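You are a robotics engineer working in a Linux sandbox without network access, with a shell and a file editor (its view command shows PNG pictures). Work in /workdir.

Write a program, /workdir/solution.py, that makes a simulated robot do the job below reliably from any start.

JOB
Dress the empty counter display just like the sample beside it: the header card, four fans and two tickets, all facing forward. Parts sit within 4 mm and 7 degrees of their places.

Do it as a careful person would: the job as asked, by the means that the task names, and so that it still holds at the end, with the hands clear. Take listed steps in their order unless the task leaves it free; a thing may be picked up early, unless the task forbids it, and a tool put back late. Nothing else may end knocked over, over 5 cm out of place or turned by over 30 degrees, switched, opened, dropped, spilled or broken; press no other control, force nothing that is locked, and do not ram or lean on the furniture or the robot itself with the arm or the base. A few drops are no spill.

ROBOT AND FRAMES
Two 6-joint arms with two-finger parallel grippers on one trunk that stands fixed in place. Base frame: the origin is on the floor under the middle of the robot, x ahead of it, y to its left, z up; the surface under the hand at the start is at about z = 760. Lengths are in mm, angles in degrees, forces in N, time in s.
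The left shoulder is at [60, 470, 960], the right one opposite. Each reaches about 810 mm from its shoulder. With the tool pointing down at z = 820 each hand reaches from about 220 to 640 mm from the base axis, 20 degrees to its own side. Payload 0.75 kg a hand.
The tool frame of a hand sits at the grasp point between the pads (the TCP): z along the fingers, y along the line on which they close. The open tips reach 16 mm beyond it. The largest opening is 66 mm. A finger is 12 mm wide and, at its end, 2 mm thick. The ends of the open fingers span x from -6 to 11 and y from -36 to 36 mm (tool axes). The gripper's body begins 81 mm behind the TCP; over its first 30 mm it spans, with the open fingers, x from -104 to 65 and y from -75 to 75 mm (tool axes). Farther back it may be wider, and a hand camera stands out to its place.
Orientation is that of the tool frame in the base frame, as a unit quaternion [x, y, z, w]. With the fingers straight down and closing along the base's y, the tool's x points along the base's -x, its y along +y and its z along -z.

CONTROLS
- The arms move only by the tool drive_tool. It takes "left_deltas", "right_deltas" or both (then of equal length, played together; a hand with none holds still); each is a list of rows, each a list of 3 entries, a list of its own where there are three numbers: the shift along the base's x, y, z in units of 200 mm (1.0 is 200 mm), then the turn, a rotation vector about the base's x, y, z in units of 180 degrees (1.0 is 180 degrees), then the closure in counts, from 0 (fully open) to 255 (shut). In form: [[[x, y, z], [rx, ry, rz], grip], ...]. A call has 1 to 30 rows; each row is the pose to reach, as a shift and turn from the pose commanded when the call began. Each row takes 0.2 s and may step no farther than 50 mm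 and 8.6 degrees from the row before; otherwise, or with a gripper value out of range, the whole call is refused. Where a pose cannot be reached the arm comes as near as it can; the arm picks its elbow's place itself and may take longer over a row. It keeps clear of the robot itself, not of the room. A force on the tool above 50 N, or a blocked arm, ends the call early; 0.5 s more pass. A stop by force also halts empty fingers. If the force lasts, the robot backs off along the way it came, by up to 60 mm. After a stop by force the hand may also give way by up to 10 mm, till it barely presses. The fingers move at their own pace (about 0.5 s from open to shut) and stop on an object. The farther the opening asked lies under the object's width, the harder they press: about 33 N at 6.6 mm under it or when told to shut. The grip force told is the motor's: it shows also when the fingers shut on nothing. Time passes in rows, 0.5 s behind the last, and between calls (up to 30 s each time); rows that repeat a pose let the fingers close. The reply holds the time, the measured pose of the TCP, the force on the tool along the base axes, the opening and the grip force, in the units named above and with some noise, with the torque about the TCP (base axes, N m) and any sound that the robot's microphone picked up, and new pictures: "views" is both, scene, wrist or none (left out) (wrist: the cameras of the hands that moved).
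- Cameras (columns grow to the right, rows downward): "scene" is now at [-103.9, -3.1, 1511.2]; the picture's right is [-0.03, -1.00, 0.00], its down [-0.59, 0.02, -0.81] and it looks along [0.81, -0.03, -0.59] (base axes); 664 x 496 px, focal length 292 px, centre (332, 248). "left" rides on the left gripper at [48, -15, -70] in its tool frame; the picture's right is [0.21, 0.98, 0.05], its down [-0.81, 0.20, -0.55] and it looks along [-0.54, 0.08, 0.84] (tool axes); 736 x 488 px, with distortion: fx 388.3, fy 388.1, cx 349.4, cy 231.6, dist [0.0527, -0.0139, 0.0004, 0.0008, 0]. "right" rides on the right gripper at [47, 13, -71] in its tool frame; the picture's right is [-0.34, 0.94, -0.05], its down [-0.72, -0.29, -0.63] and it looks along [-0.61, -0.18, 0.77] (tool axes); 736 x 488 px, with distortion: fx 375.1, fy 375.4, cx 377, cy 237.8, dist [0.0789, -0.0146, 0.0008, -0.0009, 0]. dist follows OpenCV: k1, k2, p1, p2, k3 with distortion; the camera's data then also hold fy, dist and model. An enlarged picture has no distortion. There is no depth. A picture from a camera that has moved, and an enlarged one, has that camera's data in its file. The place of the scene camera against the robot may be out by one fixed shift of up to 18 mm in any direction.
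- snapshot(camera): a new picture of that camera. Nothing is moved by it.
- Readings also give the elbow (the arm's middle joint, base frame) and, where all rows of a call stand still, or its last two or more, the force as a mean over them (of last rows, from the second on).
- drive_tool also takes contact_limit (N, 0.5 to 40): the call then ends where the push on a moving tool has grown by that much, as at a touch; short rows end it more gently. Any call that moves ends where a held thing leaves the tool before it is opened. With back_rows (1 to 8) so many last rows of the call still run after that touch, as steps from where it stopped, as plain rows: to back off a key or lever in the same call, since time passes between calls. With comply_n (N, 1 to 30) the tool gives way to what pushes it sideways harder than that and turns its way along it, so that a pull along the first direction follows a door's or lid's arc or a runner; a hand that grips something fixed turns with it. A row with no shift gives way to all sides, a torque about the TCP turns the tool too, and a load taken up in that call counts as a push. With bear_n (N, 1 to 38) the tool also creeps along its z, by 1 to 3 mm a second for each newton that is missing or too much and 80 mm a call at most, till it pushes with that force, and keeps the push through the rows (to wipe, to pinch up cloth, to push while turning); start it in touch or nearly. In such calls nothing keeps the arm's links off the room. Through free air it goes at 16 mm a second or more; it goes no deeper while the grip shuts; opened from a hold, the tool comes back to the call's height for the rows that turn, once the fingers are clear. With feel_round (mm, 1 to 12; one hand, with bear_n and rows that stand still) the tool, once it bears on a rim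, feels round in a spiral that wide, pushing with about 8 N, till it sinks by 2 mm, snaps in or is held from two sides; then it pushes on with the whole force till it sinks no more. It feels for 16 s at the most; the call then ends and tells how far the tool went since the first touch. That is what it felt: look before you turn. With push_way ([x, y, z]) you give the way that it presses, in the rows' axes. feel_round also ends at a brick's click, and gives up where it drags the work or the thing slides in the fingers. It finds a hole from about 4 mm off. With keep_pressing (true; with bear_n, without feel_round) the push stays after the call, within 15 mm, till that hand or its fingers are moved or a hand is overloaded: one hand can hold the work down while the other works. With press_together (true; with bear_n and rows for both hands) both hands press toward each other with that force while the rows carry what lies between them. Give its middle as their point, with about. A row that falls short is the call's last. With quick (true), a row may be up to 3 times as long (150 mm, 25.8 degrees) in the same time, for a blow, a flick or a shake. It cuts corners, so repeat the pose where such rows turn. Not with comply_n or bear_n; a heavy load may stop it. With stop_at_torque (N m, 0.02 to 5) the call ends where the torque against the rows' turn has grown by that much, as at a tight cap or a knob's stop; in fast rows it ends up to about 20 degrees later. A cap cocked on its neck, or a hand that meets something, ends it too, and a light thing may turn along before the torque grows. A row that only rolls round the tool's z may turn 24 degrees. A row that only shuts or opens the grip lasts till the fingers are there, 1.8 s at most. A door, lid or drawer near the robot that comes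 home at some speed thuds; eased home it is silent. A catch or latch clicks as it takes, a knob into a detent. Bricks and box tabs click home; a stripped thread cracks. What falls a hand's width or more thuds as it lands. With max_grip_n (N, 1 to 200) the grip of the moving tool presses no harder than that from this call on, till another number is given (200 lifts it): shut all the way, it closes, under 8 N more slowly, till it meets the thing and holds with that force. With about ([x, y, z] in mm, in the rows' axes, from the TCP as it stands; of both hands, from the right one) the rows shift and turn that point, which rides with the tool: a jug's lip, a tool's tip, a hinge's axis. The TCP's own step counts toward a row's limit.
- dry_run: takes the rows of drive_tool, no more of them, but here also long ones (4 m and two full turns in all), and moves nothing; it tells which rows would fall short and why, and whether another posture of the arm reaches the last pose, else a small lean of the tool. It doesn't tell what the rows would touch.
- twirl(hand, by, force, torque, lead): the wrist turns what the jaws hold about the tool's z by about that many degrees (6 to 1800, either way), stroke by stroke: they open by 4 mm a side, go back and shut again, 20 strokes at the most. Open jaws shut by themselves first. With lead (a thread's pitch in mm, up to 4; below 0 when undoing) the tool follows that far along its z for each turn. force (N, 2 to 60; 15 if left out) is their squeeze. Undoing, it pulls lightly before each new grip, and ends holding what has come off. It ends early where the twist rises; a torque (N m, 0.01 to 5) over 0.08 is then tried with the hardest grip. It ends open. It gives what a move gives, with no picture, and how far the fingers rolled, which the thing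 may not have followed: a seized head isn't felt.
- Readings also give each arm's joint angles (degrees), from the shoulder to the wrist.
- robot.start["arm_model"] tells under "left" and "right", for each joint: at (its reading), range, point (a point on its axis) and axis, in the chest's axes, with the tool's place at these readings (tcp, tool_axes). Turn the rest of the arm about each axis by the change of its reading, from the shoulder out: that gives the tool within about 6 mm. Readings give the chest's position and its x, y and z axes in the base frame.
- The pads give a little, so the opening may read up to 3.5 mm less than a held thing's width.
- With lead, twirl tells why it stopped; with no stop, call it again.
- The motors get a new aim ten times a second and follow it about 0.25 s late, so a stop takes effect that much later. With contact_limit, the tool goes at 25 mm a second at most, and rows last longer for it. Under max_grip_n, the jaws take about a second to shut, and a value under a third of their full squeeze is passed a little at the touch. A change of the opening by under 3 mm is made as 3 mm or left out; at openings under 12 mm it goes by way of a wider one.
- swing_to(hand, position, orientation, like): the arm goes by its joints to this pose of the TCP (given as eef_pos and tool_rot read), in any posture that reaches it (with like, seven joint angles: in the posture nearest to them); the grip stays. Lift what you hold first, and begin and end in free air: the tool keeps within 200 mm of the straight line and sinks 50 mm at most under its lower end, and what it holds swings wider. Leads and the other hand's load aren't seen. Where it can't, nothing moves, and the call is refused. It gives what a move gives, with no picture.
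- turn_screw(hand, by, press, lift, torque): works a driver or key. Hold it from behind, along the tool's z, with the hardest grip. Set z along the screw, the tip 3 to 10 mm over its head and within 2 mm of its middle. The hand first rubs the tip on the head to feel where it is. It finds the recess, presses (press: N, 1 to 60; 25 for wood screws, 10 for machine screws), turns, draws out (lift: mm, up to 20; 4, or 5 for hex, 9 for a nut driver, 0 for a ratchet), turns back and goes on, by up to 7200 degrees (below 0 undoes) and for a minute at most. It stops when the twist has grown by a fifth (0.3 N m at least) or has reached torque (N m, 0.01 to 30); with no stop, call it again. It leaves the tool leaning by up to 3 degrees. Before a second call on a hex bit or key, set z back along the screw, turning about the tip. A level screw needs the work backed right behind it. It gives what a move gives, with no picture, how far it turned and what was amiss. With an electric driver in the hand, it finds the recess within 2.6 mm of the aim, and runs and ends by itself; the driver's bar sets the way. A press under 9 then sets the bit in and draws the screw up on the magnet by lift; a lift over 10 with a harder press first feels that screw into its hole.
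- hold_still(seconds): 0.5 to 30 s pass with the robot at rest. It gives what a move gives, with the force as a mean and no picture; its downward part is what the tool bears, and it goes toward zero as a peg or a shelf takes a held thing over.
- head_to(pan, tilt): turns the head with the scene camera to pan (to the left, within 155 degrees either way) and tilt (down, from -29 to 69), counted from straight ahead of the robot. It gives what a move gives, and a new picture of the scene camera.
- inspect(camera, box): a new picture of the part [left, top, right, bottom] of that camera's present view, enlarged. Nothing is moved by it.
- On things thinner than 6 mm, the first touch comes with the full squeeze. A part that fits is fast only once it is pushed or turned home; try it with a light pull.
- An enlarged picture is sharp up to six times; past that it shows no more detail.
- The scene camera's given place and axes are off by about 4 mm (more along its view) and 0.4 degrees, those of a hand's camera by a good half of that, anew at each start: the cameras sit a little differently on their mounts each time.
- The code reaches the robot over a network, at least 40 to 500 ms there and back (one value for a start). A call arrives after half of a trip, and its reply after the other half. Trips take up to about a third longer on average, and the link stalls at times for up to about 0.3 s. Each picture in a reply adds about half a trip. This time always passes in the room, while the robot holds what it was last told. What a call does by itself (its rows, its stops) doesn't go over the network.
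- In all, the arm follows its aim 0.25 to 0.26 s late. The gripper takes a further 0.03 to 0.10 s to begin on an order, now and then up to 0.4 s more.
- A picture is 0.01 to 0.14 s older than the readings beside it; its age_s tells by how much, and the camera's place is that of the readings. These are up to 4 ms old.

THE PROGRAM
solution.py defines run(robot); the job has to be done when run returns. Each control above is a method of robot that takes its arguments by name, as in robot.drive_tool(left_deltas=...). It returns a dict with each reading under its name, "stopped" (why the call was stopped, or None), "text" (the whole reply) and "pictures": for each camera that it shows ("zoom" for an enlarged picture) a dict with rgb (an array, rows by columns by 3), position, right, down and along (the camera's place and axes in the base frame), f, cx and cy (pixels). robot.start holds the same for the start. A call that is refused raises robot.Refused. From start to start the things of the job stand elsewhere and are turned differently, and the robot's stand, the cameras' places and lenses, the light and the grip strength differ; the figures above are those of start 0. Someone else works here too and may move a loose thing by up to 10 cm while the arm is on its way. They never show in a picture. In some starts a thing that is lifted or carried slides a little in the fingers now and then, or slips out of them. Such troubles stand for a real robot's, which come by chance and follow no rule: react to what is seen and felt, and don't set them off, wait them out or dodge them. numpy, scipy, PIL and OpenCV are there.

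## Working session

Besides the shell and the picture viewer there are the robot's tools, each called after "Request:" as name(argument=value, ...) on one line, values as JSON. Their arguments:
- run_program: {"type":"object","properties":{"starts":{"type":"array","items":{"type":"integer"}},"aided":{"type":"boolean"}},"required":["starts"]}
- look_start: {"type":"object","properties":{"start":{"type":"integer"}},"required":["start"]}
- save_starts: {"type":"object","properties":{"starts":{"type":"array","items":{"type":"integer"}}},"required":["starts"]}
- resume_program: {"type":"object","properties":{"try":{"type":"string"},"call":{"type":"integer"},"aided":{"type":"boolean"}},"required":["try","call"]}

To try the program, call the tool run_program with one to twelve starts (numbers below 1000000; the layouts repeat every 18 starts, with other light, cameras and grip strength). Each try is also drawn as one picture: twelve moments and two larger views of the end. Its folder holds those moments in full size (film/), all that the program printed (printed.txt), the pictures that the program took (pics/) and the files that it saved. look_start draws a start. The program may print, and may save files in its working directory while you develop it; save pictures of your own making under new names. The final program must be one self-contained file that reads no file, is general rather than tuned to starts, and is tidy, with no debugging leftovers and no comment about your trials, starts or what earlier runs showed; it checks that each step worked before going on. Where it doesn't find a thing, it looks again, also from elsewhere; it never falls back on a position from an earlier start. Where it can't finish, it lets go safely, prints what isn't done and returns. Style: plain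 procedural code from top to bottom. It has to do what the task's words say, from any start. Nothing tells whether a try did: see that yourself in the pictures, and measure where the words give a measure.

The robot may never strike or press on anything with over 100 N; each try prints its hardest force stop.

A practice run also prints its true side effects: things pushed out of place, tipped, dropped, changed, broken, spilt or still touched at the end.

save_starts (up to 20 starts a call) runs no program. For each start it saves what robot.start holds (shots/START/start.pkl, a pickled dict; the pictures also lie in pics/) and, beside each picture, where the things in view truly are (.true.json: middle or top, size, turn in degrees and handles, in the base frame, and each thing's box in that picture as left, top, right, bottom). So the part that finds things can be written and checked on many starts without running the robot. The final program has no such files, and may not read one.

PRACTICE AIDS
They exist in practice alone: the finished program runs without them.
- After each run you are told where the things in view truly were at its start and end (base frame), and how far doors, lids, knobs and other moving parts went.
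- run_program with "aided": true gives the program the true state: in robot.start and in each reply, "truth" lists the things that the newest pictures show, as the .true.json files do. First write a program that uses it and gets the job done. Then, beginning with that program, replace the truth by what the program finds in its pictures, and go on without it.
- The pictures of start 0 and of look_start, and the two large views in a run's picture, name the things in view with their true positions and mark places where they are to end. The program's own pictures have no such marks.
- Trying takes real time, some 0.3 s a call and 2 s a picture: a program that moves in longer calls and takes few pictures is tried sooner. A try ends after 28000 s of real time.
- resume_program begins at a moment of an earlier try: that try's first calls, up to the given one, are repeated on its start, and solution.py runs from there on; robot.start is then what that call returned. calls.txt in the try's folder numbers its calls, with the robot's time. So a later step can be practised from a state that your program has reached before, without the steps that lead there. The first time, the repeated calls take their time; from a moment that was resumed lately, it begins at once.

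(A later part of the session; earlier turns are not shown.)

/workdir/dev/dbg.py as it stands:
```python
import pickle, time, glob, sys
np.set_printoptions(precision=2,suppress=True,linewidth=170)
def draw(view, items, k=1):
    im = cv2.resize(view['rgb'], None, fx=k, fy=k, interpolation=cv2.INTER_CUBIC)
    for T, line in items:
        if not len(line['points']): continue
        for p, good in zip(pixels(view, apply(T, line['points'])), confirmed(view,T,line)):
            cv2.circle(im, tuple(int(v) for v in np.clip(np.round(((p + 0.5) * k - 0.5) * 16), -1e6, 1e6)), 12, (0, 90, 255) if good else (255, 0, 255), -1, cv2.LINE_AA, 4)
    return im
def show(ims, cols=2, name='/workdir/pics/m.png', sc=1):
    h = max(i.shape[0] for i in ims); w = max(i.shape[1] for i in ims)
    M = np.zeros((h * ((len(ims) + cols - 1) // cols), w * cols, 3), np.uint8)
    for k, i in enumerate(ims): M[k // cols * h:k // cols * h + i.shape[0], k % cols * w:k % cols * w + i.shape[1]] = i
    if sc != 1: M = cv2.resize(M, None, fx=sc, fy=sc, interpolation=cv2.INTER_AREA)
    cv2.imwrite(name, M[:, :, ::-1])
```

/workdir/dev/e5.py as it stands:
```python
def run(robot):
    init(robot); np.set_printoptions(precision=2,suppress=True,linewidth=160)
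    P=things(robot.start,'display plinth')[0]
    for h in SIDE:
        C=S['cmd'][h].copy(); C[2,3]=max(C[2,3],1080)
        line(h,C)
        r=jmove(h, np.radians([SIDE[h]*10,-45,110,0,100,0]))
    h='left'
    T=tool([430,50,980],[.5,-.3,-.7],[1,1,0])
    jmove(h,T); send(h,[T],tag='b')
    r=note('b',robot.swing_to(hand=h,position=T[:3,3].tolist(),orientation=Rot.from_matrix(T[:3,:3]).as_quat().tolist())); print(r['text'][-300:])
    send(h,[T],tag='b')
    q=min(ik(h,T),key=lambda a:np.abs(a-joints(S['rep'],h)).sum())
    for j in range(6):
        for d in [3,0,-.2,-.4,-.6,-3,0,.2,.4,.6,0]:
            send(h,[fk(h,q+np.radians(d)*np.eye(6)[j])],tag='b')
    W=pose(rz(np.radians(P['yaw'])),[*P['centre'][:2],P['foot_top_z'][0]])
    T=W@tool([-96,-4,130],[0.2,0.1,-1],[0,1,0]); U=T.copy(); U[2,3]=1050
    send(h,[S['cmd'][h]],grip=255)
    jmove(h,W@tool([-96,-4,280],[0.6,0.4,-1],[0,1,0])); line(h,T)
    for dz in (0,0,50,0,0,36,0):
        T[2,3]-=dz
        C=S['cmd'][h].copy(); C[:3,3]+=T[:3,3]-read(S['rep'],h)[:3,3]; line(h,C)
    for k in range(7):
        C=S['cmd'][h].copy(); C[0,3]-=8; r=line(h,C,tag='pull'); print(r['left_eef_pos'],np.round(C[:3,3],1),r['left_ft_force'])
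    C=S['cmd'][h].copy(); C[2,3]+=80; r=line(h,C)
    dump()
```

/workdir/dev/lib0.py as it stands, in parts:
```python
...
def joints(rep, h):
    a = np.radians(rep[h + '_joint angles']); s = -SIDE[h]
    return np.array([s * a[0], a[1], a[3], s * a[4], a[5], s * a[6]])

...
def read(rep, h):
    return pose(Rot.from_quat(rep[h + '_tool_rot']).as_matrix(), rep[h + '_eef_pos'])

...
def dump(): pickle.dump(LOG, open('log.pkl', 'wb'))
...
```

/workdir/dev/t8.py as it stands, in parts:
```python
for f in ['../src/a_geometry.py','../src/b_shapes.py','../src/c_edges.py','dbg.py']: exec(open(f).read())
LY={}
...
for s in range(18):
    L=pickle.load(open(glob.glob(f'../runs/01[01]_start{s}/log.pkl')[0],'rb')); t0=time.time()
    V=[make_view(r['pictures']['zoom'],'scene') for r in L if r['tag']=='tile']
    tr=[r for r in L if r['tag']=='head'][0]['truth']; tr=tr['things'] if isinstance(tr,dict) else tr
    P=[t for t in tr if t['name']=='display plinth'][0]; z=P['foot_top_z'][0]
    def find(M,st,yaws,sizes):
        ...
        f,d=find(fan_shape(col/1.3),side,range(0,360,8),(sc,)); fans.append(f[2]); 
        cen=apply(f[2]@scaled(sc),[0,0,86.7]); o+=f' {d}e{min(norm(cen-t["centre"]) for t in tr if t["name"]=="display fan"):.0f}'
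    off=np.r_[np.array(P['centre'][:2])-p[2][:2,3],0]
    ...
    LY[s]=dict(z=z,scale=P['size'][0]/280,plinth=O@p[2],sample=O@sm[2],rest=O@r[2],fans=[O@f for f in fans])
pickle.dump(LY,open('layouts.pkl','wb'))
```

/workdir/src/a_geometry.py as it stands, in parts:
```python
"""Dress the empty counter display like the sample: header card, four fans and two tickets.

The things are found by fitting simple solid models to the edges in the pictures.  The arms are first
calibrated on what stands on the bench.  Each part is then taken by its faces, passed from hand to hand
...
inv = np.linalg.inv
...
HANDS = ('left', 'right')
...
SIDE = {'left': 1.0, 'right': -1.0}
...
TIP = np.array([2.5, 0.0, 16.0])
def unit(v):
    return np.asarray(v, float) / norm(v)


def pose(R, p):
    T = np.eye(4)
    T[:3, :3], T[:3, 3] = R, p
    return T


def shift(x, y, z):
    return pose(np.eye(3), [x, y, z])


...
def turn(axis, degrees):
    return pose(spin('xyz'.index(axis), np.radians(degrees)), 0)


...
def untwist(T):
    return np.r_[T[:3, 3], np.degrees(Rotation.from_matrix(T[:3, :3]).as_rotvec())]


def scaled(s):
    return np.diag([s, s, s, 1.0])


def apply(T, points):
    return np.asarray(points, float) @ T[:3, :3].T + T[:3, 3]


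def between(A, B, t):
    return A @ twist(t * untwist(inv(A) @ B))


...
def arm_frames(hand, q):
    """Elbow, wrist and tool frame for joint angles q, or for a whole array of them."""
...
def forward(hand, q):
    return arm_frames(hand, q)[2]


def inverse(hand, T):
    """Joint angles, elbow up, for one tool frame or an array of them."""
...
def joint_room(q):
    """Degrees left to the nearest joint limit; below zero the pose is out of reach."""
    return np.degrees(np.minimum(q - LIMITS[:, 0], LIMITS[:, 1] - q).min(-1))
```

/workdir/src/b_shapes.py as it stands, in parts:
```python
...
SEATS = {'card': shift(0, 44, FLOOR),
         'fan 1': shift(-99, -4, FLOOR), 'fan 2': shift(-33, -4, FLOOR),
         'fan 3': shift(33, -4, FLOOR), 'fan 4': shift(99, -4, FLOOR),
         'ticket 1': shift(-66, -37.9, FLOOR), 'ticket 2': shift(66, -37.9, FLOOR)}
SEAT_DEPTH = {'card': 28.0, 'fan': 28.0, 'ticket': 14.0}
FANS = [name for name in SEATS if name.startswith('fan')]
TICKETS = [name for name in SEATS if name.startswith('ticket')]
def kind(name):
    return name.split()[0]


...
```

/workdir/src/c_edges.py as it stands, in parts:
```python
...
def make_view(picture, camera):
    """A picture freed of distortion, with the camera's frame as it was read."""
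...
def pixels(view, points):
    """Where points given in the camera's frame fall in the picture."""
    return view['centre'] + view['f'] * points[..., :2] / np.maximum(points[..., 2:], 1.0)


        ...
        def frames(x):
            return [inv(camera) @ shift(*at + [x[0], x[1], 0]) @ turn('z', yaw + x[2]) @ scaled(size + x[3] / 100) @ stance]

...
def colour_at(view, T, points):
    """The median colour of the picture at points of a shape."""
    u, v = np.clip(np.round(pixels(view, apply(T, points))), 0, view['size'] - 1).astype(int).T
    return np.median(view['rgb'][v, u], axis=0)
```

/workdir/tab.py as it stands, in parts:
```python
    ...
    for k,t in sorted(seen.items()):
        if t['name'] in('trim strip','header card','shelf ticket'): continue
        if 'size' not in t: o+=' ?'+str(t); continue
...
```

View /workdir/pics/m.png

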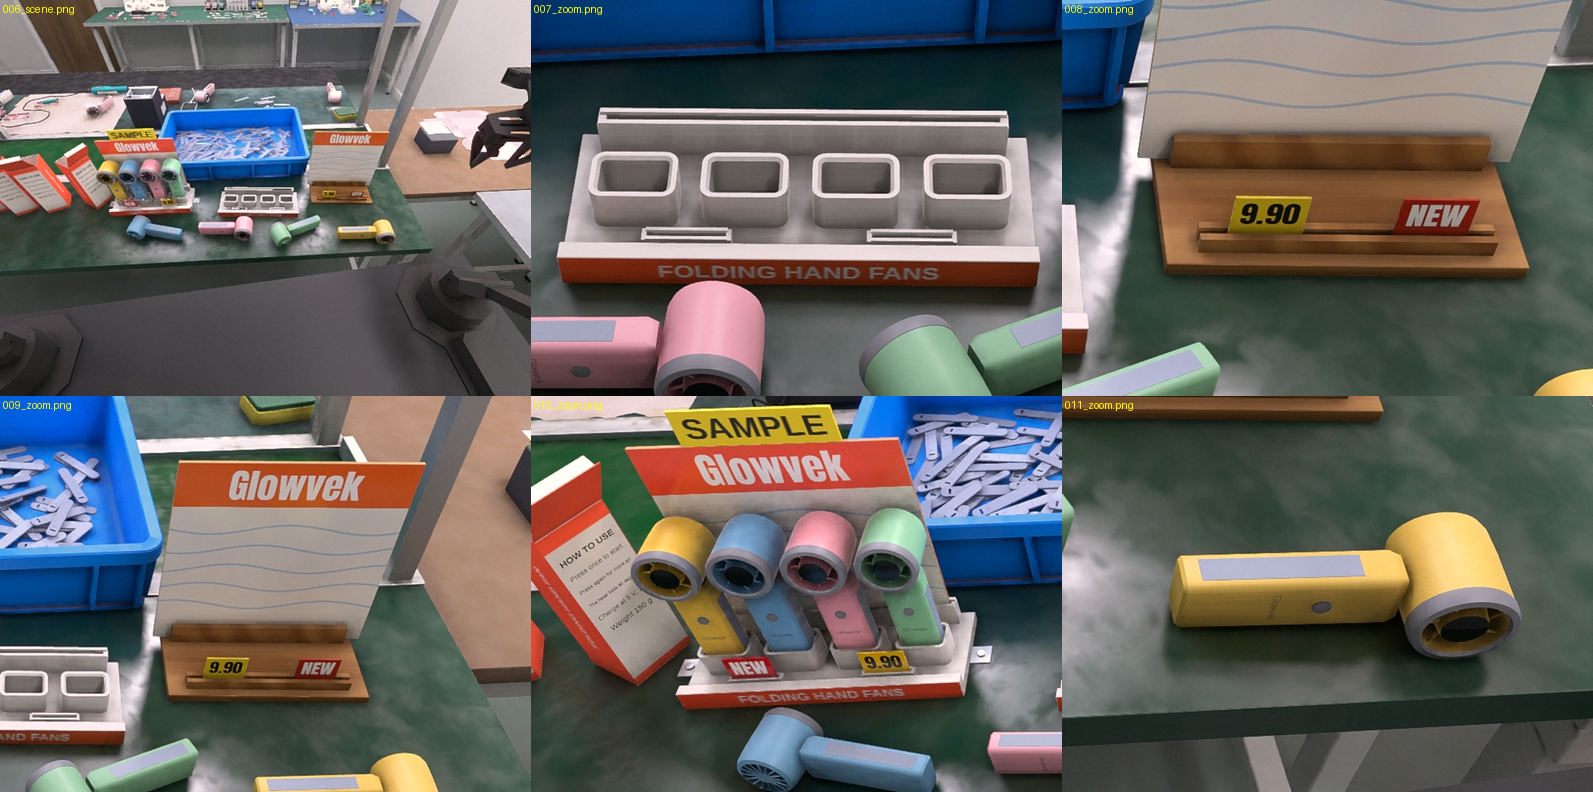

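```bash
cd /workdir/dev && cat > t9.py <<'E'
for f in ['../src/a_geometry.py','../src/b_shapes.py','../src/c_edges.py','dbg.py']: exec(open(f).read())
LY=pickle.load(open('layouts.pkl','rb')); out={}; ims=[]
for s in range(18):
    L=pickle.load(open(glob.glob(f'../runs/01[01]_start{s}/log.pkl')[0],'rb'))
    r=[r for r in L if r['tag']=='head'][0]
    tr=r['truth']; tr=tr['things'] if isinstance(tr,dict) else tr
    g=lambda n:[t for t in tr if t['name']==n]
    P=g('display plinth')[0]; z=P['foot_top_z'][0]; sc=P['size'][0]/280
    flat=lambda t:shift(*t['centre'][:2],t['foot_top_z'][0])@turn('z',t['yaw'])
    F={'plinth':flat(P),'sample':LY[s]['sample'],'card':flat(g('header card')[0])}
    tk=sorted(g('shelf ticket'),key=lambda t:t['centre'][1])
    F['ticket 1'],F['ticket 2']=flat(tk[0]),flat(tk[1])
    F['rest']=between(F['ticket 1'],F['ticket 2'],.5)@shift(0,38*sc,-10*sc)
    if s==5: F['sample']=shift(*(F['rest'][:3,3]-LY[s]['rest'][:3,3]))@F['sample']
    v=make_view(r['pictures']['scene'],'scene')
    for t in g('display fan'):
        T=shift(*t['centre'])@turn('z',t['yaw'])@turn('y',86.8)@shift(0,0,-86.7*sc)
        c=colour_at(v,inv(v['read'])@T@scaled(sc),[[-10,y,z] for y in(-5,0,5) for z in(135,145,155)])
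        h=cv2.cvtColor(np.uint8([[c]]),cv2.COLOR_RGB2HSV)[0,0,0]*2.
        k=np.argmin([abs((h-a+180)%360-180) for a in (45,210,345,130)])
        assert FANS[k] not in F,(s,h)
        F[FANS[k]]=T
    out[s]=dict(level=z,size=sc,frames=F)
    print(s,len(F),'sample',untwist(inv(F['plinth'])@F['sample'])[[0,1,5]].round(),'cartons',[apply(inv(F['sample']),t['centre'])[:2].round().tolist() for t in g('carton flap')])
    for h in HANDS:
        a=np.radians(r[h+'_joint angles']); k=-SIDE[h]; q=np.array([k*a[0],a[1],a[3],k*a[4],a[5],k*a[6]])
        T=pose(Rotation.from_quat(r[h+'_tool_rot']).as_matrix(),r[h+'_eef_pos'])
        if s<2: print(untwist(inv(T)@forward(h,q)),np.degrees(inverse(h,T)-q))
    # top view
    X,Y=np.meshgrid(np.arange(1000,150,-4.),np.arange(850,-750,-4.),indexing='ij')
    uv=pixels(v,apply(inv(v['read']),np.stack([X,Y,0*X+z],-1))).astype(np.float32)
    im=cv2.remap(v['rgb'],uv[...,0],uv[...,1],cv2.INTER_LINEAR); cv2.putText(im,str(s),(5,200),0,0.8,(255,255,0),2); ims.append(im)
pickle.dump(out,open('lay.pkl','wb')); show(ims,4)
E
python3 t9.py
```

```text
0 10 sample [-293.   99.  -15.] cartons []
[ 0.18 -0.   -0.18 -0.03  0.1  -0.05] [ 0.05 -0.04  0.06 -0.04 -0.12  0.09]
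[-0.16  0.01 -0.37 -0.02 -0.06 -0.09] [ 0.04 -0.01  0.08 -0.04 -0.01  0.13]
1 10 sample [-367.   99.  -10.] cartons [[-160.0, -63.0], [-312.0, -34.0]]
[ 0.31 -0.11  0.04  0.    0.14  0.02] [ 0.06 -0.03  0.01 -0.02 -0.12  0.03]
[-0.03 -0.08 -0.24  0.03  0.    0.01] [-0.01 -0.02  0.06  0.03 -0.04 -0.02]
2 10 sample [-376.    5.    4.] cartons [[-319.0, -32.0], [-419.0, -34.0], [-157.0, 1.0]]Traceback (most recent call last):
  File "/workdir/dev/t9.py", line 21, in <module>
    assert FANS[k] not in F,(s,h)
           ^^^^^^^^^^^^^^^^
AssertionError: (3, np.float64(258.0))
```

View /workdir/pics/m.png

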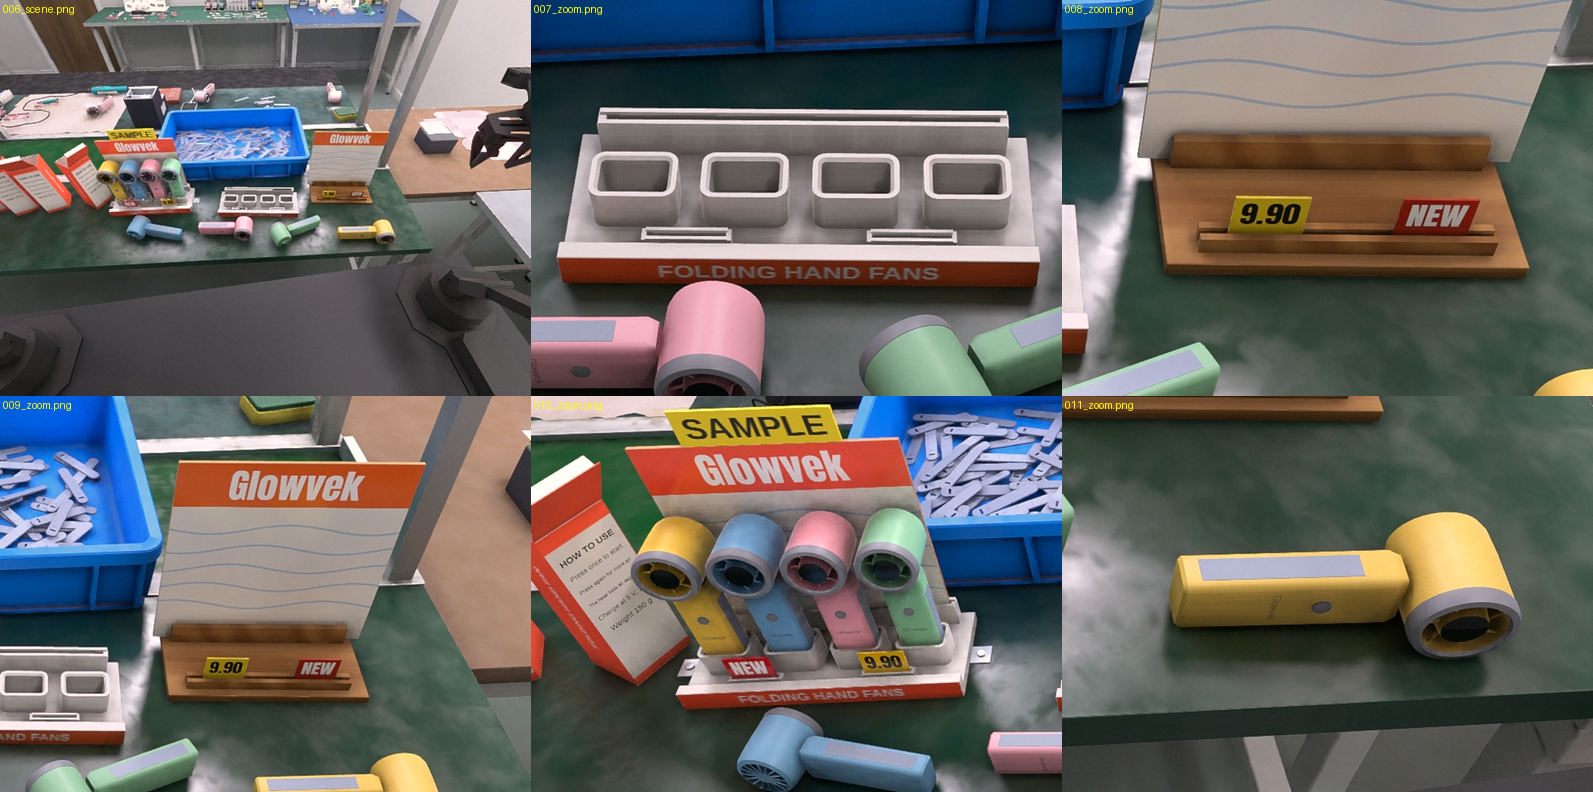

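```bash
cd /workdir/dev && python3 - <<'E'
s=open('t9.py').read()
s=s.replace("for t in g('display fan'):","for k,t in enumerate(g('display fan')):").replace("        k=np.argmin([abs((h-a+180)%360-180) for a in (45,210,345,130)])\n","").replace("if s<2: print(untwist","if s<0: print(untwist")
open('t9.py','w').write(s)
E
python3 t9.py
```

```text
0 10 sample [-293.   99.  -15.] cartons []
1 10 sample [-367.   99.  -10.] cartons [[-160.0, -63.0], [-312.0, -34.0]]
2 10 sample [-376.    5.    4.] cartons [[-319.0, -32.0], [-419.0, -34.0], [-157.0, 1.0]]
3 10 sample [-352.  -65.   15.] cartons [[-193.0, -89.0], [-318.0, -28.0], [-418.0, -30.0]]
4 10 sample [-383.   -6.    3.] cartons [[-180.0, -81.0], [-321.0, -36.0], [-420.0, -39.0]]
5 10 sample [-300.   85.  -13.] cartons [[-240.0, -104.0], [-306.0, -40.0]]
6 10 sample [-347.   51.   -8.] cartons [[-198.0, -34.0], [-317.0, -29.0]]
7 10 sample [-356.    5.   -3.] cartons []
8 10 sample [-332.  -36.   12.] cartons [[-319.0, -33.0], [-220.0, 30.0], [-419.0, -37.0]]
9 10 sample [-364.   36.   -1.] cartons []
10 10 sample [-399.  -25.    2.] cartons [[-195.0, -93.0], [-315.0, -32.0]]
11 10 sample [-385.   29.   -2.] cartons [[-189.0, -2.0], [-313.0, -27.0]]
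12 10 sample [-384.  -46.    9.] cartons [[-194.0, -94.0]]
13 10 sample [-367.   -5.   -1.] cartons [[-313.0, -36.0]]
14 10 sample [-305.  -61.   18.] cartons []
15 10 sample [-349.    6.   -0.] cartons [[-212.0, -31.0]]
16 10 sample [-308.   37.   -8.] cartons [[-316.0, -36.0], [-416.0, -40.0], [-153.0, 34.0]]
17 10 sample [-339.   33.   -5.] cartons []
```

View /workdir/pics/m.png

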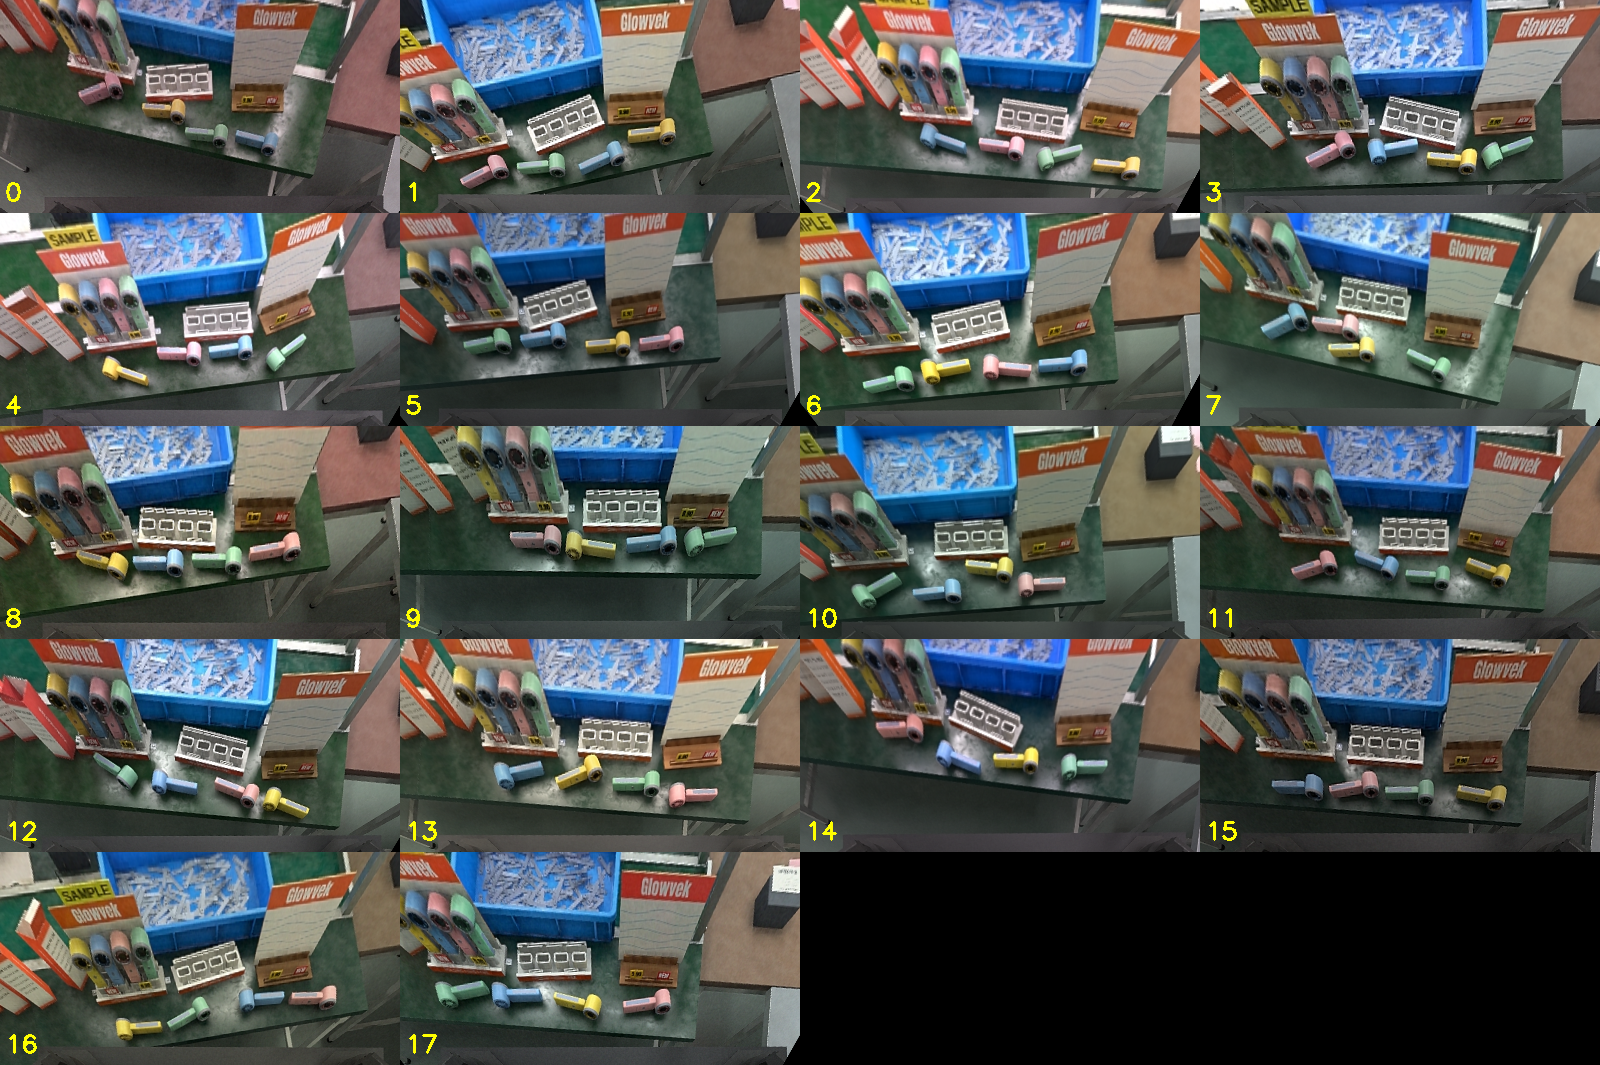

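```bash
cd /workdir && cat > src/d_room.py <<'E'
# ---------------------------------------------------------------- what is known, and the free room around it

W = {}

PLINTH_BLOCKS = [(-140, 140, -55, 55, 0, 12), (-140, 140, -55, -33, 0, 26), (-125, 125, -22, 14, 0, 40),
                 (-126, 126, 37, 51, 0, 40)]
BLOCKS = {'plinth': PLINTH_BLOCKS,
          'rest': [(-110, 110, -55, 55, 0, 10), (-100, 100, 27, 53, 0, 34), (-90, 90, -45, -31, 0, 22)],
          'card': [(-120, 120, -2, 2, 0, 235)],
          'ticket': [(-22.5, 22.5, -1, 1, 0, 42)],
          'fan': [(-20, 20, -12, 12, 0, 118), (-28, 28, -30, 30, 130, 160), (-19, 19, -30, 30, 118, 172)],
          'sample': PLINTH_BLOCKS + [(-127, 127, -34, 44, 125, 185), (-119, 119, -16, 44, 0, 130),
                                     (-89, 89, -39, -37, 0, 54), (-120, 120, 40, 48, 0, 247),
                                     (-75, 75, 40, 50, 240, 295)]}
SURROUNDINGS = {'cartons left of the sample': (-700, -165, -115, 100, 0, 265),
                'bin behind the plinth': (60, 720, 110, 500, 0, 130),
                'post at the end of the bench': (865, 945, 130, 400, 0, 900)}
PLATFORM = (-300, 200, -700, 700, 0, 845)


def gripper_balls(opening):
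    """Balls (x, y, z, radius) that fill the gripper, in the tool frame."""
    balls = [(x, y, -97, 17) for x in (-10, 20) for y in np.linspace(-60, 60, 7)]
    balls += [(x, y, z, 17) for x, z in ((-75, -97), (-90, -97), (-75, -120), (-90, -120), (-45, -125)) for y in (-7, 7)]
    balls += [(49, y, -73, 12) for y in (-12, 12)] + [(0, 0, z, 36) for z in (-135, -165, -200)]
    for s in (3, 8, 14, 20, 27, 35, 45, 56, 70):
        r = max(1 + 0.12 * s, 2.5)
        balls += [(x, k * (opening / 2 + 1 + 0.12 * s), TIP[2] - s, r) for k in (1, -1)
                  for x in np.linspace(r - 4 - 0.145 * s, 9 + 0.28 * s - r, 3)]
    return np.array(balls)


def part_balls(name):
    """Balls that fill a part, in its own frame."""
    if kind(name) == 'fan':
        balls = [(x, 0, z, 14) for x in (-8, 8) for z in range(12, 118, 16)] + [(0, y, 145, 31) for y in (-10, 10)]
    else:
        x0, x1, _, half, _, top = BLOCKS[kind(name)][0]
        count = 11 if name == 'card' else 5
        balls = [(x, 0, z, half) for x in np.linspace(x0, x1, count) for z in np.linspace(0, top, count)]
    return np.array(balls) * W['size']


def carried(T, balls):
    """Balls moved by one frame or by each of an array of frames."""
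    centres = balls[:, :3] @ np.swapaxes(T[..., :3, :3], -1, -2) + T[..., None, :3, 3]
    return np.concatenate([centres, np.broadcast_to(balls[:, 3:], centres.shape[:-1] + (1,))], -1)


def arm_balls(hand, q, tool_balls):
    """Balls that fill forearm and tool at joint angles q, in the base frame."""
    elbow, wrist, T = arm_frames(hand, q)
    centres = elbow[..., None, :] + np.linspace(0, 0.88, 8)[:, None] * (wrist - elbow)[..., None, :]
    forearm = np.concatenate([centres, np.full(centres.shape[:-1] + (1,), 36.0)], -1)
    return np.concatenate([forearm, carried(T, tool_balls)], -2)


def hand_balls(hand):
    """Balls that fill a gripper as it is now and what it holds, in the tool frame."""
    balls = gripper_balls(W['reading'][hand + '_grip_width'])
    if W['held'][hand]:
        balls = np.concatenate([balls, carried(W['in hand'][hand], part_balls(W['held'][hand]))])
    return balls


def gap_to_blocks(balls, T, blocks):
    """The least gap between balls and the blocks of a thing that stands at T."""
    local = np.moveaxis((balls[..., :3] - T[:3, 3]) @ T[:3, :3], -1, 0).astype(np.float32)
    nearest = np.inf
    for block in np.reshape(blocks, (-1, 3, 2)).tolist():
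        beyond = [np.maximum(low - v, v - high) for v, (low, high) in zip(local, block)]
        inside = np.minimum(np.maximum.reduce(beyond), 0)
        nearest = np.minimum(nearest, np.sqrt(sum(np.maximum(d, 0) ** 2 for d in beyond)) + inside)
    return (nearest - balls[..., 3]).min(-1)


def gap_to_thing(balls, name, T):
    return gap_to_blocks(balls, T, np.array(BLOCKS[kind(name)]) * W['size'])


def gap_to_room(balls, frames, skip=()):
    """The least gap between balls and the bench, its surroundings and the things at the given frames."""
    gaps = [(balls[..., 2] - balls[..., 3]).min(-1) - W['level'], gap_to_blocks(balls, np.eye(4), PLATFORM),
            gap_to_blocks(balls, frames['sample'], list(SURROUNDINGS.values()))]
    return np.min(gaps + [gap_to_thing(balls, name, T) for name, T in frames.items() if name not in skip], axis=0)


def gap_between(a, b):
    """The least gap between balls a (one set or many) and balls b."""
    squares = (a[..., :3] ** 2).sum(-1)[..., None] + (b[:, :3] ** 2).sum(-1) - 2 * a[..., :3] @ b[:, :3].T
    return (np.sqrt(np.maximum(squares, 0)) - a[..., 3:] - b[:, 3]).min((-1, -2))


E
cat > dev/plan0.py <<'E'
PINCH = np.array([2.5, 0.0, 12.0])
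def grasp(point, along, closing, width, cost):
    z, y = unit(along), np.array(closing, float)
    T = pose(np.column_stack([np.cross(y, z), y, z]), np.array(point) * W['size']) @ shift(*-PINCH)
    return {'pose': T, 'width': width * W['size'], 'cost': cost}
def grasps(name):
    found = []
    for flip in (1, -1):
        if kind(name) == 'fan':
            for k, a, z in itertools.product((1, -1), np.radians(np.arange(-60, 61, 15)), (50, 68, 86, 104)):
                found.append(grasp((4 * k, 0, z), (k * np.cos(a), 0, np.sin(a)), (0, flip, 0), 24, abs(z - 90) / 40))
                found.append(grasp((0, k, z), (0, k * np.cos(a), np.sin(a)), (flip, 0, 0), 40, abs(z - 90) / 40))
        elif kind(name) == 'ticket':
            for a, x in itertools.product(np.radians(np.arange(-60, 61, 10)), (-12, 0, 12)):
                if x * a <= 0:
                    found.append(grasp((x, 0, 30), (np.sin(a), 0, -np.cos(a)), (0, flip, 0), 2, abs(x) / 20))
        else:
            for a in np.arange(-90, 91, 15):
                k = -np.sign(a)
                places = [(x, 210) for x in (-95, -50, 0, 50, 95) if abs(a) <= 60]
                places += [(95 * k, z) for z in (100, 140, 180, 209) if abs(a) >= 30]
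                for x, z in places:
                    found.append(grasp((x, 0, z), (np.sin(np.radians(a)), 0, -np.cos(np.radians(a))), (0, flip, 0), 4, abs(x) / 100))
    return [g for g in found if gap_to_thing(carried(g['pose'], gripper_balls(g['width'] + 10)), name, np.eye(4)) > 2.5]
def rate(hand, name, F, frames, gs, lift, skew=0):
    out=[]
    for g in gs:
        T = F @ g['pose'] @ shift(*PINCH) @ turn('x', skew) @ shift(*-PINCH)
        Ts = np.array([T, T @ shift(0,0,-35), shift(0,0,lift) @ T])
        q = inverse(hand, Ts); room = joint_room(q).min()
        if room < 0: out.append((room, -99, 0)); continue
        gap = gap_to_room(arm_balls(hand, q, gripper_balls(min(g['width']+20,66))), frames, [name]).min()
        out.append((room, gap, np.degrees(q[:,2].min())))
    return np.array(out)
E
cat > dev/t10.py <<'E'
for f in ['../src/a_geometry.py','../src/b_shapes.py','../src/d_room.py','dbg.py','plan0.py']: exec(open(f).read())
LY=pickle.load(open('lay.pkl','rb'))
for s in range(18):
    W.update(LY[s]); fr=dict(W['frames']); o=''
    for name in TICKETS+['card']+FANS:
        gs=grasps(name); G=fr['plinth']@scaled(W['size'])@SEATS[name]@scaled(1/W['size'])
        o+=' | '
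        for F in (fr[name],G):
            for h in HANDS:
                r=rate(h,name,F,fr,gs,SEAT_DEPTH[kind(name)]+8)
                ok=(r[:,0]>4)&(r[:,1]>6)
                o+='%3d'%r[ok,2].max() if ok.any() else ('  c' if (r[:,0]>4).any() else '  .')
            o+='>' if F is not G else ''
        fr[name]=G
    print('%2d'%s,o)
E
cd dev && time python3 t10.py
```

```text
 0  |   . 80>  c  . |   .  c>  .  . |   . 43>  .  . |  78  .> 94  . |   .116>  c  . |  75  .>  c  . |  86 74>  .  .
 1  |   . 84>  c  . |  63  c>  c  . |  56 60>114  . |   c 99>126  . | 107 75>  c  . | 150  .> 87  . | 143  .>  c  c
 2  |   .108>  c  c |   . 51>  .  c |   . 83>  c 98 |   .144> 85  c | 108  .>  c  c |  99 70>  .  c |   .115>  .108
 3  |   . 96>  c  c |   . 67>  c  c |   . 62>  c105 |  75117>102  c | 109 69> 87  c | 145  .> 68 79 |   .124>  .114
 4  |   .  c>  c  . |   . 53>  .  c |   .  .> 52 48 | 129  .> 81  . |  64 87>  c  c | 100  .>  . 79 |   .106>  . 93
 5  |   . 58>  c  . |   .  c>  c  . |  43  .> 71  . |  90 63>110  . | 110  .> 93  . |   . 99> 76  . | 113  .>  c  .
 6  |   . 83>  c  . |   .  c>  c  . |  53 42> 84  . | 132  .>122  . |   c120>107  . |  98105> 90  . | 143  .> 69  c
 7  |   .110>  c  . |   .  c>  c  . |   . 96>  .  . | 116  .>101  . | 102  .>  c  . |  88  .> 88  . |  67102> 76  .
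 8  |   . 67>  c  . |   .  c>  c  . |   .  .>  c  . | 116  .>116  . | 112  .>105  . |   . 95> 91  . |  75 80> 74  .
 9  |   . 66>  .  . |   .  c>  .  c |   .  .>  .  . |  71 64> 69  . |   . 79>  .  . |  95  .>  . 69 |   . 92>  . 87
10  |   . 90>  c  . |  61  c>  c  . |  67 41> 75  . | 103  c>125  . | 144  .>111  . |  70122> 97  . | 142  .> 81  .
11  |   .112>  c  c |   .  c>  c  c |   . 95> 52 74 |   .135> 94  . |  93  .>  c  c | 131  .>  c  c |  90106>  . 90
12  |   .108>  c  c |   . 57>  .  c |   . 82>  . 91 |   .152> 98  . | 103 74> 85  c |  63109>  c  c | 113  .>  .100
13  |   . 91>  c  . |   . 48>  .  c |   . 56>  . 62 | 122  .> 86  . | 123  .>  c  . |   .131>  .  c |  78104>  . 86
14  |   . 73>  .  . |   .  c>  .  . |   .  .>  . 57 |  69 71> 70  . |  84  .>  c  . |   c  .>  c  . |   .108> 77 64
15  |   .105>  c  . |   .  c>  c  c |   . 66> 43 55 |   .138>114  . | 126  .>  c  . | 132  .> 87  . | 107 93> 68 71
16  |   . 90>  c  . |   . 52>  c  c |   . 60> 66  . | 139  .> 84 56 |   .116>  c  c |   .125>  c 85 | 116 60>  c  c
17  |   .107>  c  . |   .  c>  c  . |   . 91> 66  . | 109 57>127  . | 124  .>118  . |  81111>107  . | 116  .> 95  .
real	0m27.389s
user	0m27.453s
sys	0m0.048s
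```

```bash
cd /workdir/dev && cat > t11.py <<'E'
for f in ['../src/a_geometry.py','../src/b_shapes.py','../src/d_room.py','dbg.py','plan0.py']: exec(open(f).read())
W.update(size=1.0,level=0)
I=np.eye(4)
for name,fr,F,tag in [('ticket 1',{'plinth':I},SEATS['ticket 1'],'seat1'),('ticket 1',{'plinth':I,'ticket 2':SEATS['ticket 2']},SEATS['ticket 1'],'seat1+t2'),('ticket 1',{'rest':I},shift(-50,-38,10),'restL'),('ticket 1',{'rest':I,'card':shift(0,40,10)},shift(-50,-38,10),'restL+card')]:
  for flip in (1,-1):
    o=''
    for a in range(-70,71,10):
        r=np.radians(a); g=grasp((-np.sign(a)*10,0,32),(np.sin(r),0,-np.cos(r)),(0,flip,0),2,0)
        b=carried(F@g['pose'],gripper_balls(20))
        o+='%4d'%min([gap_to_thing(b,n,T) for n,T in fr.items()]+[(b[:,2]-b[:,3]).min()])
    print('%-11s'%tag,flip,o)
fr={'plinth':I,**{n:SEATS[n] for n in SEATS}}
for z in (60,70,80,90,100):
  for flip in (1,-1):
    o=''
    for a in range(-50,11,10):
        r=np.radians(a); g=grasp((0,1,z),(0,np.cos(r),np.sin(r)),(flip,0,0),40,0)
        b=carried(SEATS['fan 2']@g['pose'],gripper_balls(54))
        o+='%4d/%3d'%(min([gap_to_thing(b,n,T) for n,T in fr.items() if n!='fan 2']+[(b[:,2]-b[:,3]).min()]),gap_to_thing(b,'fan 2',SEATS['fan 2']))
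    print(z,flip,'cam up' if g['pose'][2,0]>0 else 'cam dn',o)
E
python3 t11.py
```

```text
seat1       1  -26 -24  -7   2   2   2   2   2   2   2   2   2   1   1  -1
seat1       -1   -8  -4   1   2   2   2   2   2   2   2   2   2   2   1 -22
seat1+t2    1  -26 -24 -11  -1   2   2   2   2   2   2   2   2   1   1  -1
seat1+t2    -1   -8  -4   1   2   2   2   2   2   2   2   2   2   2   1 -22
restL       1  -24 -10   6  14  14  15  16  16  16  15  14  14  13  13  13
restL       -1   -4  10  13  14  14  15  16  16  16  15  14  14  14   0 -24
restL+card  1  -24 -10  -1  -1  -1  -1  -1  -1  -1  -1  -1   0   5  13  13
restL+card  -1   -4  -1  -1  -1  -1  -1  -1  -1  -1  -1  -1  -1   3   0 -24
60 1 cam up    0/-19   4/ -7  10/  5   5/  5 -17/  5 -37/  5 -59/  5
60 -1 cam dn    3/  4  10/  0  11/  5  11/  5   7/  5   0/  5  -4/  5
70 1 cam up   -7/-18   0/ -7   9/  5  11/  5  -7/  5 -27/  5 -49/  5
70 -1 cam dn   -1/  1   8/  5  11/  5  11/  5  12/  5   9/  5   2/  5
80 1 cam up   -7/ -8  -1/ -7   6/  5  11/  5   2/  5 -17/  5 -39/  5
80 -1 cam dn   -3/  0   4/  5   9/  5  11/  5  12/  5  12/  5  11/  5
90 1 cam up   -7/  0  -4/ -2   0/  1   7/  5  11/  5  -7/  5 -29/  5
90 -1 cam dn   -4/  0  -2/  0   5/  5  10/  5  12/  5  12/  5  12/  5
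100 1 cam up   -7/  0  -4/  0  -1/  0   0/  1   7/  5   2/  5 -19/  5
100 -1 cam dn   -4/  0  -2/  0   0/  0   5/  5  10/  5  12/  5  12/  5
```

```bash
cd /workdir/dev && python3 - <<'E'
s=open('plan0.py').read()
s=s.replace("np.arange(-60, 61, 15)), (50, 68, 86, 104)","np.arange(-50, 51, 10)), (60, 80, 100)").replace("(x, 0, 30)","(x, 0, 32)").replace("min(g['width']+20,66)","g['width']+10").replace("(-12, 0, 12)","(-10,0,10)")
s=s[:s.index('def rate')]+'''
def rate(hand, name, F, frames, gs, lift, skews=(0,)):
    T=np.array([F @ g['pose'] @ shift(*PINCH) @ turn('x', k) @ shift(*-PINCH) for k in skews for g in gs]); w=np.array([g['width'] for k in skews for g in gs])
    q = inverse(hand, np.stack([T, T @ shift(0,0,-35), shift(0,0,lift) @ T],1)); room = joint_room(q).min(1); gap=np.full(len(T),-99.)
    for width in set(w):
        i=(w==width)&(room>0)
        if i.any(): gap[i]=gap_to_room(arm_balls(hand, q[i], gripper_balls(width+10)), frames, [name]).min(1)
    return np.c_[room,gap,np.degrees(q[:,:,2].min(1))]
'''
open('plan0.py','w').write(s)
s=open('t10.py').read()
s=s.replace("SEAT_DEPTH[kind(name)]+8)","SEAT_DEPTH[kind(name)]+8,(0,) if F is G else (0,8,-8))").replace("r[:,1]>6","r[:,1]>4")
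open('t10.py','w').write(s)
E
time python3 t10.py
```

```text
 0  |   . 89> 55  . |   . 82>  .  . |   . 66>  .  . |  87  .> 94  . |   .121> 81  . |  84  .> 64  . |  94 81>  .  .
 1  |   . 93>134  . |  70 82>108  . |  67 72>114  . |   c106>129  . | 120 84>108  . | 152  .> 90  . | 149  .> 69  c
 2  |   .117> 63 85 |   .117>  .111 |   . 93>  c 98 |   .150> 86  c | 116  .>  c  c | 106 77>  .100 |   .122>  .108
 3  |   .111> 71 79 |   .112> 56114 |   . 74>  c105 |  81119>102  c | 109 81> 88  c | 151  .> 69 79 |   .131>  .115
 4  |   . 80> 73  . |   . 79>  . 56 |   .  .> 52 48 | 135  .> 81  . |  75 91>  c 62 | 112  .>  . 81 |   .114>  . 95
 5  |   . 71> 97  . |  60 65> 79  . |  56  .> 71  . |  99 70>110  . | 117  .> 95  . |   .106> 77  . | 121  .>  c  .
 6  |   . 94>112  . |   . 93> 93  . |  61 61> 88  . | 131  .>122  . |   c121>107  . |  96109> 90  . | 149  .> 68  c
 7  |   .116> 56  . |   .105> 47  . |   .103>  .  . | 122  .>105  . | 109  .>  c  . |  97  .> 90  . |  77108> 78  .
 8  |   . 78> 78  . |   . 73> 73  . |   . 33>  c  . | 122  .>116  . | 118  .>105  . |   .103> 92  . |  92 86> 74  .
 9  |   . 80>  .  . |   . 81>  . 65 |   .  .>  .  . |  81 77> 69  . |   . 89>  .  . | 103  .>  . 70 |   .100>  . 87
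10  |   . 98>103  . |  62 94> 90  . |  74 72> 75  . | 109 59>125  . | 150  .>113  . |  71127> 99  . | 148  .> 82  .
11  |   .119> 81 60 |   .  c>  c 88 |   .103> 52 74 |   .140> 94  . | 101  .> 76  c | 137  .>  c 76 |  96111>  . 92
12  |   .117> 62 61 |   .118>  . 83 |   . 92>  . 91 |   .152> 99  . | 110 74> 86  c |  73117> 70 60 | 120  .>  .101
13  |   .104> 57  . |   .105>  . 66 |   . 69>  . 62 | 122  .> 86  . | 129  .> 66  . |   .138>  . 68 |  85110>  . 87
14  |   . 84>  .  . |   . 83>  .  . |   . 50>  . 57 |  77 79> 65  . |  93  .>  c  . |  75  .> 83  . |   .116> 77 65
15  |   .112> 84  . |   .109> 74 65 |   . 89> 43 55 |   .142>115  . | 133  .> 99  . | 137  .> 87  . | 112 92> 68 72
16  |   .103> 89  . |   .104> 66 46 |   . 72> 66  . | 142  .> 84 54 |   .122> 60 72 |   .131>  c 86 | 131 71>  c 97
17  |   .114> 98  . |  65102> 93  . |  52 99> 66  . | 116  .>130  . | 130  .>120  . |  81117>110  . | 122  .> 96  .
real	0m12.124s
user	0m12.236s
sys	0m0.040s
```

```bash
cd /workdir/dev && cat > t12.py <<'E'
for f in ['../src/a_geometry.py','../src/b_shapes.py','../src/d_room.py','dbg.py','plan0.py']: exec(open(f).read())
LY=pickle.load(open('lay.pkl','rb'))
def best(name,F,fr,gs,sk=(0,)):
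    b=0
    for h in HANDS:
        r=rate(h,name,F,fr,gs,SEAT_DEPTH[kind(name)]+8,sk); ok=(r[:,0]>4)&(r[:,1]>4)
        if ok.any(): b=max(b,r[ok,2].max())
    return int(b)
for s in (0,7,8,9,14):
    W.update(LY[s]); GS={n:grasps(n) for n in SEATS}; print(s)
    for dx in (0,-20,-40):
        o=''
        for a in (-20,-10,0,10,20):
            fr={k:W['frames'][k] for k in('sample','rest')}; fr['plinth']=shift(dx,0,0)@W['frames']['plinth']@turn('z',a)
            v=[best(n,fr['plinth']@scaled(W['size'])@SEATS[n]@scaled(1/W['size']),fr,GS[n]) for n in TICKETS+['card']+FANS]
            o+=' | %3d %3d %3d %3d'%(*v[:3],min(v[3:]))
        print('%4d'%dx,o)
for s in (4,5,8,9,14):
    W.update(LY[s]); gs=grasps('card'); print('rest',s)
    for dx in (0,-20,-40):
        print(dx,[[best('card',shift(dx,0,0)@W['frames']['card']@turn('z',a),{k:W['frames'][k] for k in('sample','plinth')},gs,sk) for sk in((0,),(8,-8),(16,-16))] for a in (-20,-10,0,10,20)])
E
time python3 t12.py
```

```text
0
   0  |   0   0   0  69 |   0   0   0  64 |  55   0   0   0 |  74   0  51   0 |  85   0  75   0
 -20  |   0   0   0  76 |  49   0   0  69 |  68   0   0   0 |  81  55  61   0 |  91  60  82   0
 -40  |   0   0  45  82 |  60   0   0  74 |  75  58  44  57 |  87  63  71   0 |  96  67  88  56
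7
   0  |   0   0  61  79 |  35   0  43  82 |  56  48   0  80 |  73  59   0  66 |  86  64  53   0
 -20  |  41  42  68   0 |  49  51  54   0 |  65  60   0  84 |  80  67  37  71 |  92  72  71  60
 -40  |  51  52  74   0 |  58  60  62   0 |  73  68   0  88 |  86  74  50  75 |  97  78  80  68
8
   0  |  58  70  73   0 |  69  68  56  88 |  78  73   0  75 |  90  78  58  65 | 101  80  74  70
 -20  |  66  75  78   0 |  76  75  63  91 |  84  80  47  79 |  99  83  66  72 | 114  86  87  77
 -40  |  73  80  83  40 |  82  81  70  94 |  93  85  57  82 | 104  89  73  78 | 118  91  99  83
9
   0  |   0  89  78  63 |   0  79  57  55 |   0  65   0   0 |  68   0   0  61 |  78   0  67  72
 -20  |   0  95  84  68 |   0  85  66  61 |  60  72   0  48 |  74  53  46  66 |  83   0  74  77
 -40  |  54 100  90  73 |  52  91  73  66 |  68  79  49  57 |  80  62  63  71 |  88   0  81  81
14
   0  |   0   0  39   0 |   0   0  70  61 |   0   0  57  63 |   0   0   0  68 |  46   0   0   0
 -20  |   0   0  49   0 |   0   0  76  68 |   0  55  65  72 |   0   0  43  73 |  57   0   0  55
 -40  |   0  46  56  78 |   0  49  81  75 |   0  62  71  78 |  49  55  54  77 |  68  52   0  63
rest 4
0 [[31, 56, 69], [0, 28, 51], [0, 0, 46], [0, 49, 64], [58, 71, 81]]
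-20 [[48, 65, 76], [0, 45, 60], [0, 36, 55], [38, 56, 70], [64, 76, 86]]
-40 [[58, 72, 83], [36, 55, 68], [0, 47, 62], [48, 63, 74], [69, 81, 90]]
rest 5
0 [[71, 81, 89], [47, 62, 73], [43, 56, 64], [63, 70, 74], [74, 78, 61]]
-20 [[78, 87, 94], [58, 70, 80], [54, 64, 71], [70, 76, 80], [80, 83, 68]]
-40 [[85, 93, 100], [67, 77, 86], [62, 71, 77], [76, 82, 85], [85, 85, 74]]
rest 8
0 [[76, 85, 93], [53, 67, 77], [0, 33, 56], [0, 0, 0], [0, 0, 0]]
-20 [[83, 91, 98], [63, 74, 84], [0, 51, 65], [0, 0, 33], [0, 0, 0]]
-40 [[89, 97, 104], [71, 81, 90], [45, 61, 73], [0, 0, 51], [0, 41, 47]]
rest 9
0 [[71, 81, 90], [44, 61, 73], [0, 0, 51], [0, 0, 0], [0, 0, 0]]
-20 [[78, 87, 96], [55, 69, 80], [0, 44, 60], [0, 0, 0], [0, 0, 43]]
-40 [[84, 93, 101], [64, 76, 86], [0, 55, 68], [0, 0, 43], [0, 0, 51]]
rest 14
0 [[80, 89, 97], [60, 72, 82], [0, 50, 65], [0, 0, 39], [0, 0, 0]]
-20 [[87, 95, 103], [68, 79, 88], [42, 60, 72], [0, 30, 51], [0, 0, 43]]
-40 [[92, 100, 108], [75, 85, 94], [53, 69, 79], [0, 46, 61], [0, 33, 53]]
real	0m9.358s
user	0m9.340s
sys	0m0.146s
```

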